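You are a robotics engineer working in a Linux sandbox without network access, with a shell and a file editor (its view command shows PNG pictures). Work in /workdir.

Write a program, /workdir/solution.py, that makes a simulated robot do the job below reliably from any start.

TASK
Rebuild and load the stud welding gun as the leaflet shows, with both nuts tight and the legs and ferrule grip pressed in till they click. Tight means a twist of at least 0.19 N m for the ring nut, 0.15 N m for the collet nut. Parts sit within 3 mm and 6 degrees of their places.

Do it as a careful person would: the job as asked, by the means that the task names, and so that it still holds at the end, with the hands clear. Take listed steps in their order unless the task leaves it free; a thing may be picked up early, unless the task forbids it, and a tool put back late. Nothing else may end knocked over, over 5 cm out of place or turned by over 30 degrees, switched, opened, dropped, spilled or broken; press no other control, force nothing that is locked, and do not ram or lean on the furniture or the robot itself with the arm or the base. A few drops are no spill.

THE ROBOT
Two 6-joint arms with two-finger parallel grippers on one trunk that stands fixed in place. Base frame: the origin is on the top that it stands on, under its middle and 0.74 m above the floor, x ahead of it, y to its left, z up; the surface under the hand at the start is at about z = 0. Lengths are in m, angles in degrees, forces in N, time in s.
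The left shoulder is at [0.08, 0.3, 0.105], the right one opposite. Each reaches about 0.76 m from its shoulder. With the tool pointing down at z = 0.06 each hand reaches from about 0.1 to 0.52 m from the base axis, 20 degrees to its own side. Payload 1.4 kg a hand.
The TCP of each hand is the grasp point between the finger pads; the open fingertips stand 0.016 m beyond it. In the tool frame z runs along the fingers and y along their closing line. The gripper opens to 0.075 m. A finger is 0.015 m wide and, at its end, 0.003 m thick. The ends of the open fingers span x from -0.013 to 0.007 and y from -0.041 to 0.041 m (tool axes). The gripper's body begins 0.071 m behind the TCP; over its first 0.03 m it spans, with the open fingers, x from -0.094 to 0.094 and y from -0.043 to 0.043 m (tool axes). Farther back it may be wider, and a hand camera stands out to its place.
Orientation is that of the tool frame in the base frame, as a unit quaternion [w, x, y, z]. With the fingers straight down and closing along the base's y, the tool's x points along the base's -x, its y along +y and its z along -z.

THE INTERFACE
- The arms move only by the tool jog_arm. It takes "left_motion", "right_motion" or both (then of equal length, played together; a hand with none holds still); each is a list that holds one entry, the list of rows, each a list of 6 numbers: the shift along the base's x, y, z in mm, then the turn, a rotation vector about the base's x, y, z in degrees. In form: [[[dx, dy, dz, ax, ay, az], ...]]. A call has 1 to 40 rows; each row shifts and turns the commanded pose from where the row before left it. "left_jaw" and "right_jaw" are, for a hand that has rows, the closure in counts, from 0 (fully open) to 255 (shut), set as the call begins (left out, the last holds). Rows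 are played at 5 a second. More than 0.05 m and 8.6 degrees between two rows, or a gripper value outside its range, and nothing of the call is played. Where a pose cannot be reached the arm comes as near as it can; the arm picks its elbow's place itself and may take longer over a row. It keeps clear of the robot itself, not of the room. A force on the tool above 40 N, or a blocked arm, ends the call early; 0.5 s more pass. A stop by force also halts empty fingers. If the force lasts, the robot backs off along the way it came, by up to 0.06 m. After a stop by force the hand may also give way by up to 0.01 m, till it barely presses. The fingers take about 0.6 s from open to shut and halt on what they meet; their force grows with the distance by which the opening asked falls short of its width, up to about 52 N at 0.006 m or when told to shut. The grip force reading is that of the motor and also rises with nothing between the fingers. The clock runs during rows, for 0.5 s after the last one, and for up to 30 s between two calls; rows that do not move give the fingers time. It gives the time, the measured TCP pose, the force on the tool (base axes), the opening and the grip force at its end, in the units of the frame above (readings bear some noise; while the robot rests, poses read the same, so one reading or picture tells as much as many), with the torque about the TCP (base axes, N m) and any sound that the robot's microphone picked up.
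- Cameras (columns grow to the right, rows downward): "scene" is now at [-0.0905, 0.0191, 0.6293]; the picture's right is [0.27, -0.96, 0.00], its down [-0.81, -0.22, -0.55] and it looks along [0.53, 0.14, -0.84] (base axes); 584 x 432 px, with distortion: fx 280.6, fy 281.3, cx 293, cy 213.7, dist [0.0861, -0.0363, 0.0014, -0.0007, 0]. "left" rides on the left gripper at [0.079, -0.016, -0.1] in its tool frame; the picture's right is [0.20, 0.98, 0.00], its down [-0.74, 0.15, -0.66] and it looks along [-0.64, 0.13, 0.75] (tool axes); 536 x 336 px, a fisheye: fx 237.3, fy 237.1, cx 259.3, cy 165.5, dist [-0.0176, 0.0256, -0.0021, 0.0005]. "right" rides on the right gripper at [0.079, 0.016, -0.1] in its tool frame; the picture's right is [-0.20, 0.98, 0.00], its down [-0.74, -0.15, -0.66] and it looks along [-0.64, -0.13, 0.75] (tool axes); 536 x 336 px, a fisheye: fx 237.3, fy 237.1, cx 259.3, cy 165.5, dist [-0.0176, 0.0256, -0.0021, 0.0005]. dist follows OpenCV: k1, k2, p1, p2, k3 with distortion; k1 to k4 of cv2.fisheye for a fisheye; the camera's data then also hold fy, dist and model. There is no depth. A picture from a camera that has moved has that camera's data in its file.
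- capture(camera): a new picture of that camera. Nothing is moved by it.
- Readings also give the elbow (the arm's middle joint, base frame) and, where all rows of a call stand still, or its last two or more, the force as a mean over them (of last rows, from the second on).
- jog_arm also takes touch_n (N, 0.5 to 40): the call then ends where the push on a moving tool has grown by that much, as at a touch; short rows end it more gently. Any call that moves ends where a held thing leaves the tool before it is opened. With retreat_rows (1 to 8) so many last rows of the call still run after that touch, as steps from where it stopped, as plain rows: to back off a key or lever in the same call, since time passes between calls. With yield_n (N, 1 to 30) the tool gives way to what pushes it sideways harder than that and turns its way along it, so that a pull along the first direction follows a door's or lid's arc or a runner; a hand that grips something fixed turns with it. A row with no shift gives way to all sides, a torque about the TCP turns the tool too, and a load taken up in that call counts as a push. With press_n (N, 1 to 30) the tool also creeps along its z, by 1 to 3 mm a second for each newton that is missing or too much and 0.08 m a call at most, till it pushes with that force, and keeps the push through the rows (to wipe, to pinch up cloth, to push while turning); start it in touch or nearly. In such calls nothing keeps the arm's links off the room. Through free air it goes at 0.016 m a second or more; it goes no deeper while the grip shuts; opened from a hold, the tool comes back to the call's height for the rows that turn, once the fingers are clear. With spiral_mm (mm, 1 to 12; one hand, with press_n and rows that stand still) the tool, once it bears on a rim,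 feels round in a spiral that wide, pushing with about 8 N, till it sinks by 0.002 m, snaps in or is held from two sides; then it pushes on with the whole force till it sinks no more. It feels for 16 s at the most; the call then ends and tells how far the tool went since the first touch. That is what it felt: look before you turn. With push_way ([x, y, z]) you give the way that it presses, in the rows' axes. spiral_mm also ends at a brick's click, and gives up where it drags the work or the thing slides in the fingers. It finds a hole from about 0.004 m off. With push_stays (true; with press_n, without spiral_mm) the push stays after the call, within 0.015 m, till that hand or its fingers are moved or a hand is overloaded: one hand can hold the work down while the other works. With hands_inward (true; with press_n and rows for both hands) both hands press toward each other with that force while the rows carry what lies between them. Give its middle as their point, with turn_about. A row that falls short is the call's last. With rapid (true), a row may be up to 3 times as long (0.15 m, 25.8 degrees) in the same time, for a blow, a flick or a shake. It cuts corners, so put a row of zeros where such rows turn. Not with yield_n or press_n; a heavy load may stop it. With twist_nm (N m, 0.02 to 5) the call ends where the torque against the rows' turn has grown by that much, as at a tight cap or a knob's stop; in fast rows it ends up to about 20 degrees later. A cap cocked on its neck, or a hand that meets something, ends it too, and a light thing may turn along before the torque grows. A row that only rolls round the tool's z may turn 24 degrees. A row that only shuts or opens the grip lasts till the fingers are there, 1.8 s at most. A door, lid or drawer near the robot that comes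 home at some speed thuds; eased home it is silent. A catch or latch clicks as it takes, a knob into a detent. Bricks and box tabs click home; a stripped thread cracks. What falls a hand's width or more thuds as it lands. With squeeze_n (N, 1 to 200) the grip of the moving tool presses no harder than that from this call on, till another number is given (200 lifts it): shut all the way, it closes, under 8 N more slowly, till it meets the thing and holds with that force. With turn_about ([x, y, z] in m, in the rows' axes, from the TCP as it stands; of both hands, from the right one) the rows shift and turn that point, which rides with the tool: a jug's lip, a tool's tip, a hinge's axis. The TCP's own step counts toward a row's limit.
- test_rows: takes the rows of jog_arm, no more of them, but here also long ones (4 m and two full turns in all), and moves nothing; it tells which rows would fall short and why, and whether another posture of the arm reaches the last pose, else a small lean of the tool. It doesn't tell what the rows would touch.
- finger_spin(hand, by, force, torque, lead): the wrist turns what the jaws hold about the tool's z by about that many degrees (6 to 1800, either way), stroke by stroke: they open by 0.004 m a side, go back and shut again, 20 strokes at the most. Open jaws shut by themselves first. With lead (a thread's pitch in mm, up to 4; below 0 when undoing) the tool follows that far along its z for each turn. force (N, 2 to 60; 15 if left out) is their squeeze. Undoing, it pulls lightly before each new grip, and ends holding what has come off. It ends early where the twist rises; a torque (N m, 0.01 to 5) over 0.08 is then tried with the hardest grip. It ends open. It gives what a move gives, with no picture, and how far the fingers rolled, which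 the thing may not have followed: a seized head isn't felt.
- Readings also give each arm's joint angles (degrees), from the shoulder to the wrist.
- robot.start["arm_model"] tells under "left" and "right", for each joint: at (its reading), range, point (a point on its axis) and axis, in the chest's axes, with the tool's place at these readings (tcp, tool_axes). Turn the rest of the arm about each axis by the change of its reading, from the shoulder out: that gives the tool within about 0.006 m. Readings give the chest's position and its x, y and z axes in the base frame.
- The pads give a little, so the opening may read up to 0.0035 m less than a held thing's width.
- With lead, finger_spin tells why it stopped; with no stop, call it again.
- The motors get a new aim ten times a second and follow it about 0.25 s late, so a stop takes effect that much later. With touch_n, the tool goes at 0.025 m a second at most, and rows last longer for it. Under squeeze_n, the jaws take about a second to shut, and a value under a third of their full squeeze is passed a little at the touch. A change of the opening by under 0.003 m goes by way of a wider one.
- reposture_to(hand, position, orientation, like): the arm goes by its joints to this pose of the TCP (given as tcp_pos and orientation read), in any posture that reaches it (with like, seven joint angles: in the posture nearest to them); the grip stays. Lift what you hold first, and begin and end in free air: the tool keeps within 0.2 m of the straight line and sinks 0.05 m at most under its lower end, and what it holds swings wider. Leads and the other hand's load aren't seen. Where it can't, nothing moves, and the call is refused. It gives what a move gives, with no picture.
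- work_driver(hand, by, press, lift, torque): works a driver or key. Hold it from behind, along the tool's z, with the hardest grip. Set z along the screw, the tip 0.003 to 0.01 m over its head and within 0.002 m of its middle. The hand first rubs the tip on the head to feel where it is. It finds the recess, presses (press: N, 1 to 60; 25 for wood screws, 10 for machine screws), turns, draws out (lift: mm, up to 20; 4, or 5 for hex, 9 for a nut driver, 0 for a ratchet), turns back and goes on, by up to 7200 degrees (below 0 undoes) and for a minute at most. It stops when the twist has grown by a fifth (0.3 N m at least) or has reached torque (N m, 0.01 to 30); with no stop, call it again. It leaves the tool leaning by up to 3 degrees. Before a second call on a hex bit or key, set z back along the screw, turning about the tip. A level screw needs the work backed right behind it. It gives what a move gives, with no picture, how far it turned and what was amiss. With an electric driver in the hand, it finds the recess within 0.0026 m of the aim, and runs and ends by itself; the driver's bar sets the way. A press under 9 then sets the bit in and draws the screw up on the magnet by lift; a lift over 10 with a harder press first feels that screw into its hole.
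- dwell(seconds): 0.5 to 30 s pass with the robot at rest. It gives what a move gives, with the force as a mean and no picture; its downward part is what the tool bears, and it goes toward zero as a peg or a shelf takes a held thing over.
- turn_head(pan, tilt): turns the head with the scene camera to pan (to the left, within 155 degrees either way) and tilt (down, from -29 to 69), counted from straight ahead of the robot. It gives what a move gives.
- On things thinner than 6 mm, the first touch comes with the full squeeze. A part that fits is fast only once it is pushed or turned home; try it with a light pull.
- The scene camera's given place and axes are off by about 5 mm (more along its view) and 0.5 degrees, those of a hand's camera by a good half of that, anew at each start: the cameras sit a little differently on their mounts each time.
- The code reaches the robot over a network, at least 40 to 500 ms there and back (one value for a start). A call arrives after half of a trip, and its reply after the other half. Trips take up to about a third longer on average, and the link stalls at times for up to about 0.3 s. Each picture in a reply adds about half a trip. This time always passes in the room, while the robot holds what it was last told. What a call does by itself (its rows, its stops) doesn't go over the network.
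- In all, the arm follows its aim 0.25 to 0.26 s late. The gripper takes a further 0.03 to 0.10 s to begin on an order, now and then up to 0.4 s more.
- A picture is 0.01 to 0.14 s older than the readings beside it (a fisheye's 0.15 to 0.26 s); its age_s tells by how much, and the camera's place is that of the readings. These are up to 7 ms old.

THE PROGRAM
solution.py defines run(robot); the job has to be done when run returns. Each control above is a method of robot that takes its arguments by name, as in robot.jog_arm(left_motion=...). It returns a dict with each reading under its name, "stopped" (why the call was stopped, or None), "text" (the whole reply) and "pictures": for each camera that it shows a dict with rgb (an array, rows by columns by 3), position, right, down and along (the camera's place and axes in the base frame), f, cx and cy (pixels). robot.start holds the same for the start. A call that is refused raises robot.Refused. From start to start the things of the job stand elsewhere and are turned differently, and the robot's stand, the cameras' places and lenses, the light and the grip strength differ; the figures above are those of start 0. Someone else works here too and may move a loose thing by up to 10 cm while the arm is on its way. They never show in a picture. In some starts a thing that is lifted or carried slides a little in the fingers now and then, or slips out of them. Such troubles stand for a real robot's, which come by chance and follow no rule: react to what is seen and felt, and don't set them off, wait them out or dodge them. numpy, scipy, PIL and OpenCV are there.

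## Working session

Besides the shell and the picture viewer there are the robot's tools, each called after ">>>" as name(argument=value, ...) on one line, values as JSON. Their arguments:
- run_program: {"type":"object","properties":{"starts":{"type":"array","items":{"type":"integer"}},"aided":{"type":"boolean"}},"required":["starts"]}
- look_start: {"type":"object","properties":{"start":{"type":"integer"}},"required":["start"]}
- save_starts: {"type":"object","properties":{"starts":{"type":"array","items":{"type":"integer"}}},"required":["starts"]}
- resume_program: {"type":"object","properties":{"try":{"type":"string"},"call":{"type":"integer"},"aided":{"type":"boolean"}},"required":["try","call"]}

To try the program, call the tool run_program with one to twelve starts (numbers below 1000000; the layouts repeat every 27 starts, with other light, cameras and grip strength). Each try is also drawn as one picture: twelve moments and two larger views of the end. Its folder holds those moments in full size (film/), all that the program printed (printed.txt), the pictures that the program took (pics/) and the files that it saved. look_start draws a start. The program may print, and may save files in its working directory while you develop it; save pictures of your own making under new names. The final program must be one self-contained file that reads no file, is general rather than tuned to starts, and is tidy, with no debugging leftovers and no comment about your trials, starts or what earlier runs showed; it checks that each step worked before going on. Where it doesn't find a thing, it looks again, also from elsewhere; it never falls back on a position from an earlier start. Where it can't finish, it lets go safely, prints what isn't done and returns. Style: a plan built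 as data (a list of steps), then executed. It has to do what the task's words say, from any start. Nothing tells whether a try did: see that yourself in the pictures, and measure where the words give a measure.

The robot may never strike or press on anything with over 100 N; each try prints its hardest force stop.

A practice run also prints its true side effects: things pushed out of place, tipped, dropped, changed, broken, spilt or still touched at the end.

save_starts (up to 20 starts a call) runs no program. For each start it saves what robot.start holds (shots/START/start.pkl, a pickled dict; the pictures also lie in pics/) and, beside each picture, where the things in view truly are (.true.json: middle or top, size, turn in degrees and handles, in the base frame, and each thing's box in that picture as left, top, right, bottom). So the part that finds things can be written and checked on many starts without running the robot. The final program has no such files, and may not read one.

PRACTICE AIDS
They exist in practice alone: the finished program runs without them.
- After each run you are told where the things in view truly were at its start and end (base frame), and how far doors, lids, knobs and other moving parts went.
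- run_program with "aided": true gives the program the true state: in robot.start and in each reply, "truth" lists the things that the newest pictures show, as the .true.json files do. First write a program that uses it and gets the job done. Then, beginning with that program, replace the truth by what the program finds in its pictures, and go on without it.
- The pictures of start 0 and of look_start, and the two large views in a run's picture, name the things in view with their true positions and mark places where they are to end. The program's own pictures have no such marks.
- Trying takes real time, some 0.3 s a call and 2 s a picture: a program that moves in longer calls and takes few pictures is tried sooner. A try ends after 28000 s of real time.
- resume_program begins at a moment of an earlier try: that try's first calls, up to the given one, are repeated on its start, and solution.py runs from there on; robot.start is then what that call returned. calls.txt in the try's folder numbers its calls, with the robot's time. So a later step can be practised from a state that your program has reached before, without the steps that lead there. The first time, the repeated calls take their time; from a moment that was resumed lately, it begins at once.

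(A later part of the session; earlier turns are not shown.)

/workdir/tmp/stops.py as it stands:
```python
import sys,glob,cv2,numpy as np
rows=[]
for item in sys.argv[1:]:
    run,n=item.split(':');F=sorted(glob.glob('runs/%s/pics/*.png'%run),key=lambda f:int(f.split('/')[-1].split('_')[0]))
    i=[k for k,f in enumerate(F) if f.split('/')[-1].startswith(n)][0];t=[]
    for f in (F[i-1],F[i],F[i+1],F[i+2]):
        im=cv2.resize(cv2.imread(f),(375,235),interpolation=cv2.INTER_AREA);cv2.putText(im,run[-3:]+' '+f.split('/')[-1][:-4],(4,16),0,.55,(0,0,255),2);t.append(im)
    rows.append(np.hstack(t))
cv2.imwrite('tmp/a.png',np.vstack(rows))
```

View /workdir/tmp/ends.png

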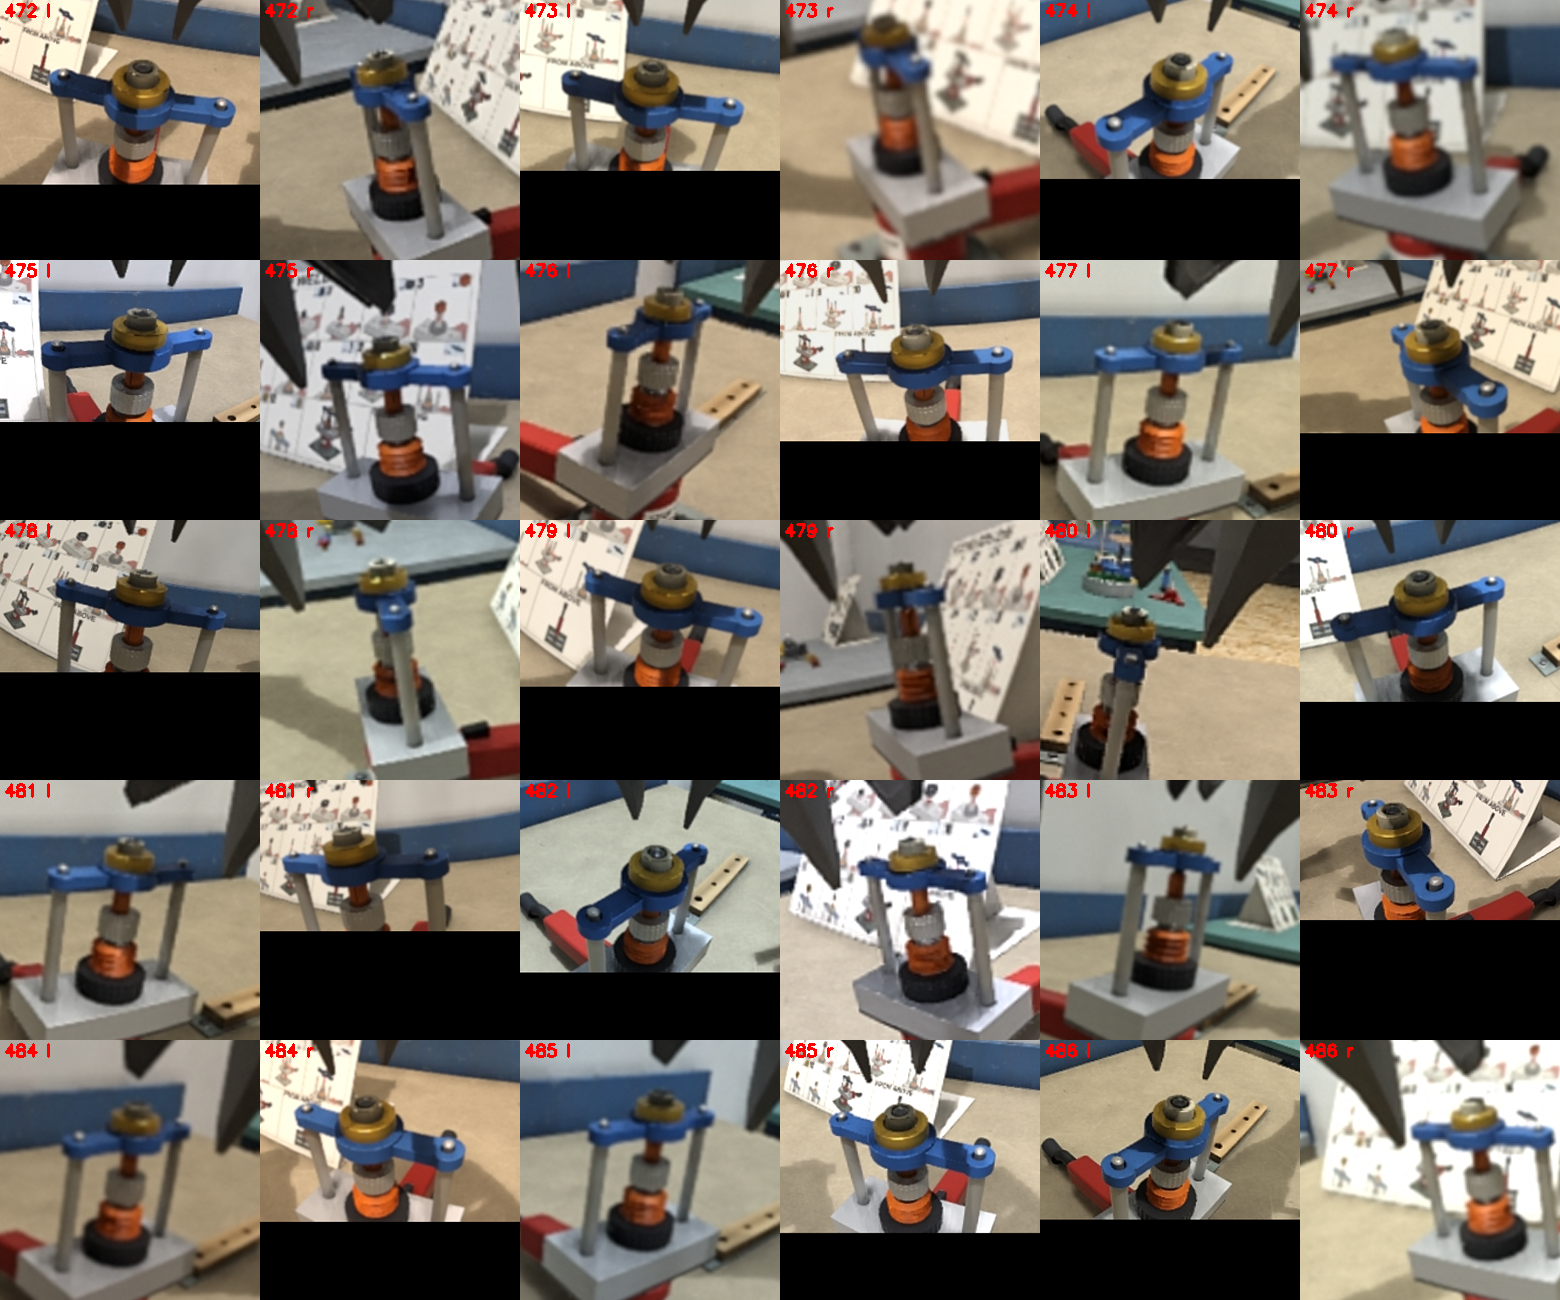

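```bash
cd /workdir && cat runs/062_start475/printed.txt; python3 tmp/stops.py 062_start475:458; sed -n 450,460p runs/062_start475/calls.txt | cut -c1-260; echo; for d in runs/06[123]_start*; do echo "== $d"; cat $d/printed.txt; done
```

```text
While fitting the foot plate: the right arm was stopped.
The gun is rebuilt and loaded.
450 859.6 s capture
451 860.1 s capture
452 862.7 s jog_arm
453 868.0 s jog_arm
454 868.2 s capture
455 870.7 s jog_arm
456 870.8 s capture
457 872.3 s jog_arm
458 872.4 s capture
459 873.7 s jog_arm
460 875.5 s jog_arm

== runs/061_start460
While fitting the collet nut: the right arm was stopped.
The gun is rebuilt and loaded.
== runs/061_start461
While fitting the gun piston: the left arm cannot reach that far.
While fitting the gun piston: the left arm cannot reach that far.
The gun is rebuilt and loaded.
== runs/061_start462
While fitting the foot plate: the foot plate has moved.
While fitting the foot plate: the left arm was stopped.
The gun is rebuilt and loaded.
== runs/061_start463
While fitting the gun piston: the left arm was stopped.
While fitting the gun piston: the right arm was stopped.
The gun is rebuilt and loaded.
== runs/061_start464
While fitting the collet nut: the left arm was stopped.
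While fitting the ferrule grip: the left arm was stopped.
While fitting the ferrule grip: the right arm was stopped.
While fitting the ferrule grip: the ferrule grip is not between the fingers.
While fitting the ferrule grip: the ferrule grip is not between the fingers.
The gun is rebuilt and loaded.
== runs/061_start465
The gun is rebuilt and loaded.
== runs/061_start466
While fitting the ferrule grip: the ferrule grip did not click.
The gun is rebuilt and loaded.
== runs/061_start467
While fitting the gun piston: the gun piston has moved.
While fitting the second gun leg: the second gun leg sticks above its seat.
The gun is rebuilt and loaded.
== runs/061_start468
The gun is rebuilt and loaded.
== runs/061_start469
While fitting the long weld stud: the long weld stud does not go in.
The gun is rebuilt and loaded.
== runs/061_start470
The gun is rebuilt and loaded.
== runs/061_start471
While fitting the collet nut: the left arm was stopped.
While fitting the collet nut: the collet nut does not go in.
While fitting the collet nut: the collet nut is not in its seat.
While fitting the collet nut: the collet nut does not go in.
While fitting the collet nut: the collet nut has moved.
The gun is rebuilt and loaded.
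== runs/062_start472
While fitting the collet nut: the collet nut has moved.
The gun is rebuilt and loaded.
== runs/062_start473
While fitting the plunge spring: the plunge spring has moved.
While fitting the plunge spring: the plunge spring is not where it was.
The gun is rebuilt and loaded.
== runs/062_start474
The gun is rebuilt and loaded.
== runs/062_start475
While fitting the foot plate: the right arm was stopped.
The gun is rebuilt and loaded.
== runs/062_start476
While fitting the dust bellows: the dust bellows is not where it was.
The gun is rebuilt and loaded.
== runs/062_start477
While fitting the plunge spring: the plunge spring has moved.
The gun is rebuilt and loaded.
== runs/062_start478
The gun is rebuilt and loaded.
== runs/062_start479
While fitting the ceramic ferrule: the ceramic ferrule has moved.
The gun is rebuilt and loaded.
== runs/063_start480
The gun is rebuilt and loaded.
== runs/063_start481
While fitting the long weld stud: the long weld stud does not go in.
While fitting the long weld stud: the long weld stud does not go in.
The gun is rebuilt and loaded.
== runs/063_start482
While fitting the dust bellows: the dust bellows has moved.
The gun is rebuilt and loaded.
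== runs/063_start483
The gun is rebuilt and loaded.
== runs/063_start484
While fitting the ring nut: the ring nut is not where it was.
While fitting the ring nut: the ring nut does not go in.
The gun is rebuilt and loaded.
== runs/063_start485
While fitting the dust bellows: the right arm cannot reach that far.
The gun is rebuilt and loaded.
== runs/063_start486
While fitting the plunge spring: the plunge spring is not where it was.
While fitting the long weld stud: the ferrule grip has moved.
The gun is rebuilt and loaded.
```

View /workdir/tmp/a.png

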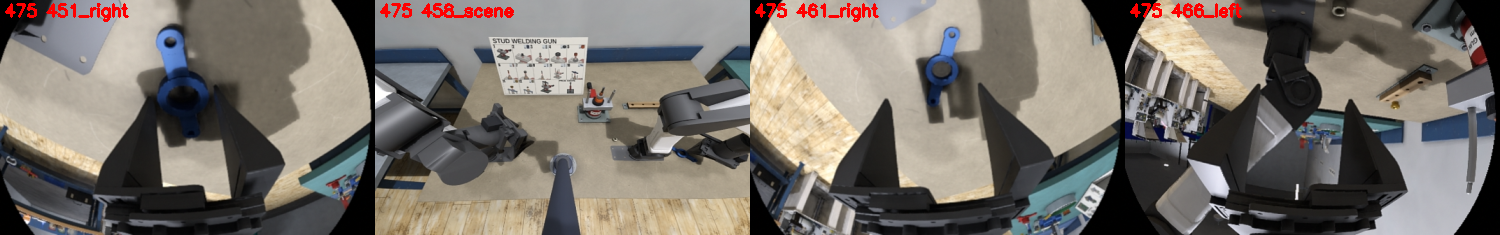

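```bash
cd /workdir && python3 -m py_compile solution.py && echo compiled; grep -n -E "^(import|from) " solution.py; echo "--- file access / aids / leftovers:"; grep -n -i -E "\bopen\(|imread|imwrite|np\.load|np\.save|pickle|truth|debug|TODO|environ|start [0-9]+|earlier run|trial" solution.py; echo "--- prints:"; grep -n "print(" solution.py; md5sum solution.py
```

```text
compiled
6:import re
7:from contextlib import contextmanager, suppress
8:from dataclasses import dataclass
9:from itertools import product
11:import cv2
12:import numpy as np
13:from scipy.spatial import ConvexHull
14:from scipy.spatial.transform import Rotation
--- file access / aids / leftovers:
--- prints:
2826:            print(f"While {step}: {trouble}.")
2847:    print("Not done: " + ", ".join(map(str, left)) + "." if left else "The gun is rebuilt and loaded.")
2850:            print(f"The {name} fell, and its ends look alike: it may be upside down.")
fbede0f4200161a45cfea7d6b387e6db  solution.py
```

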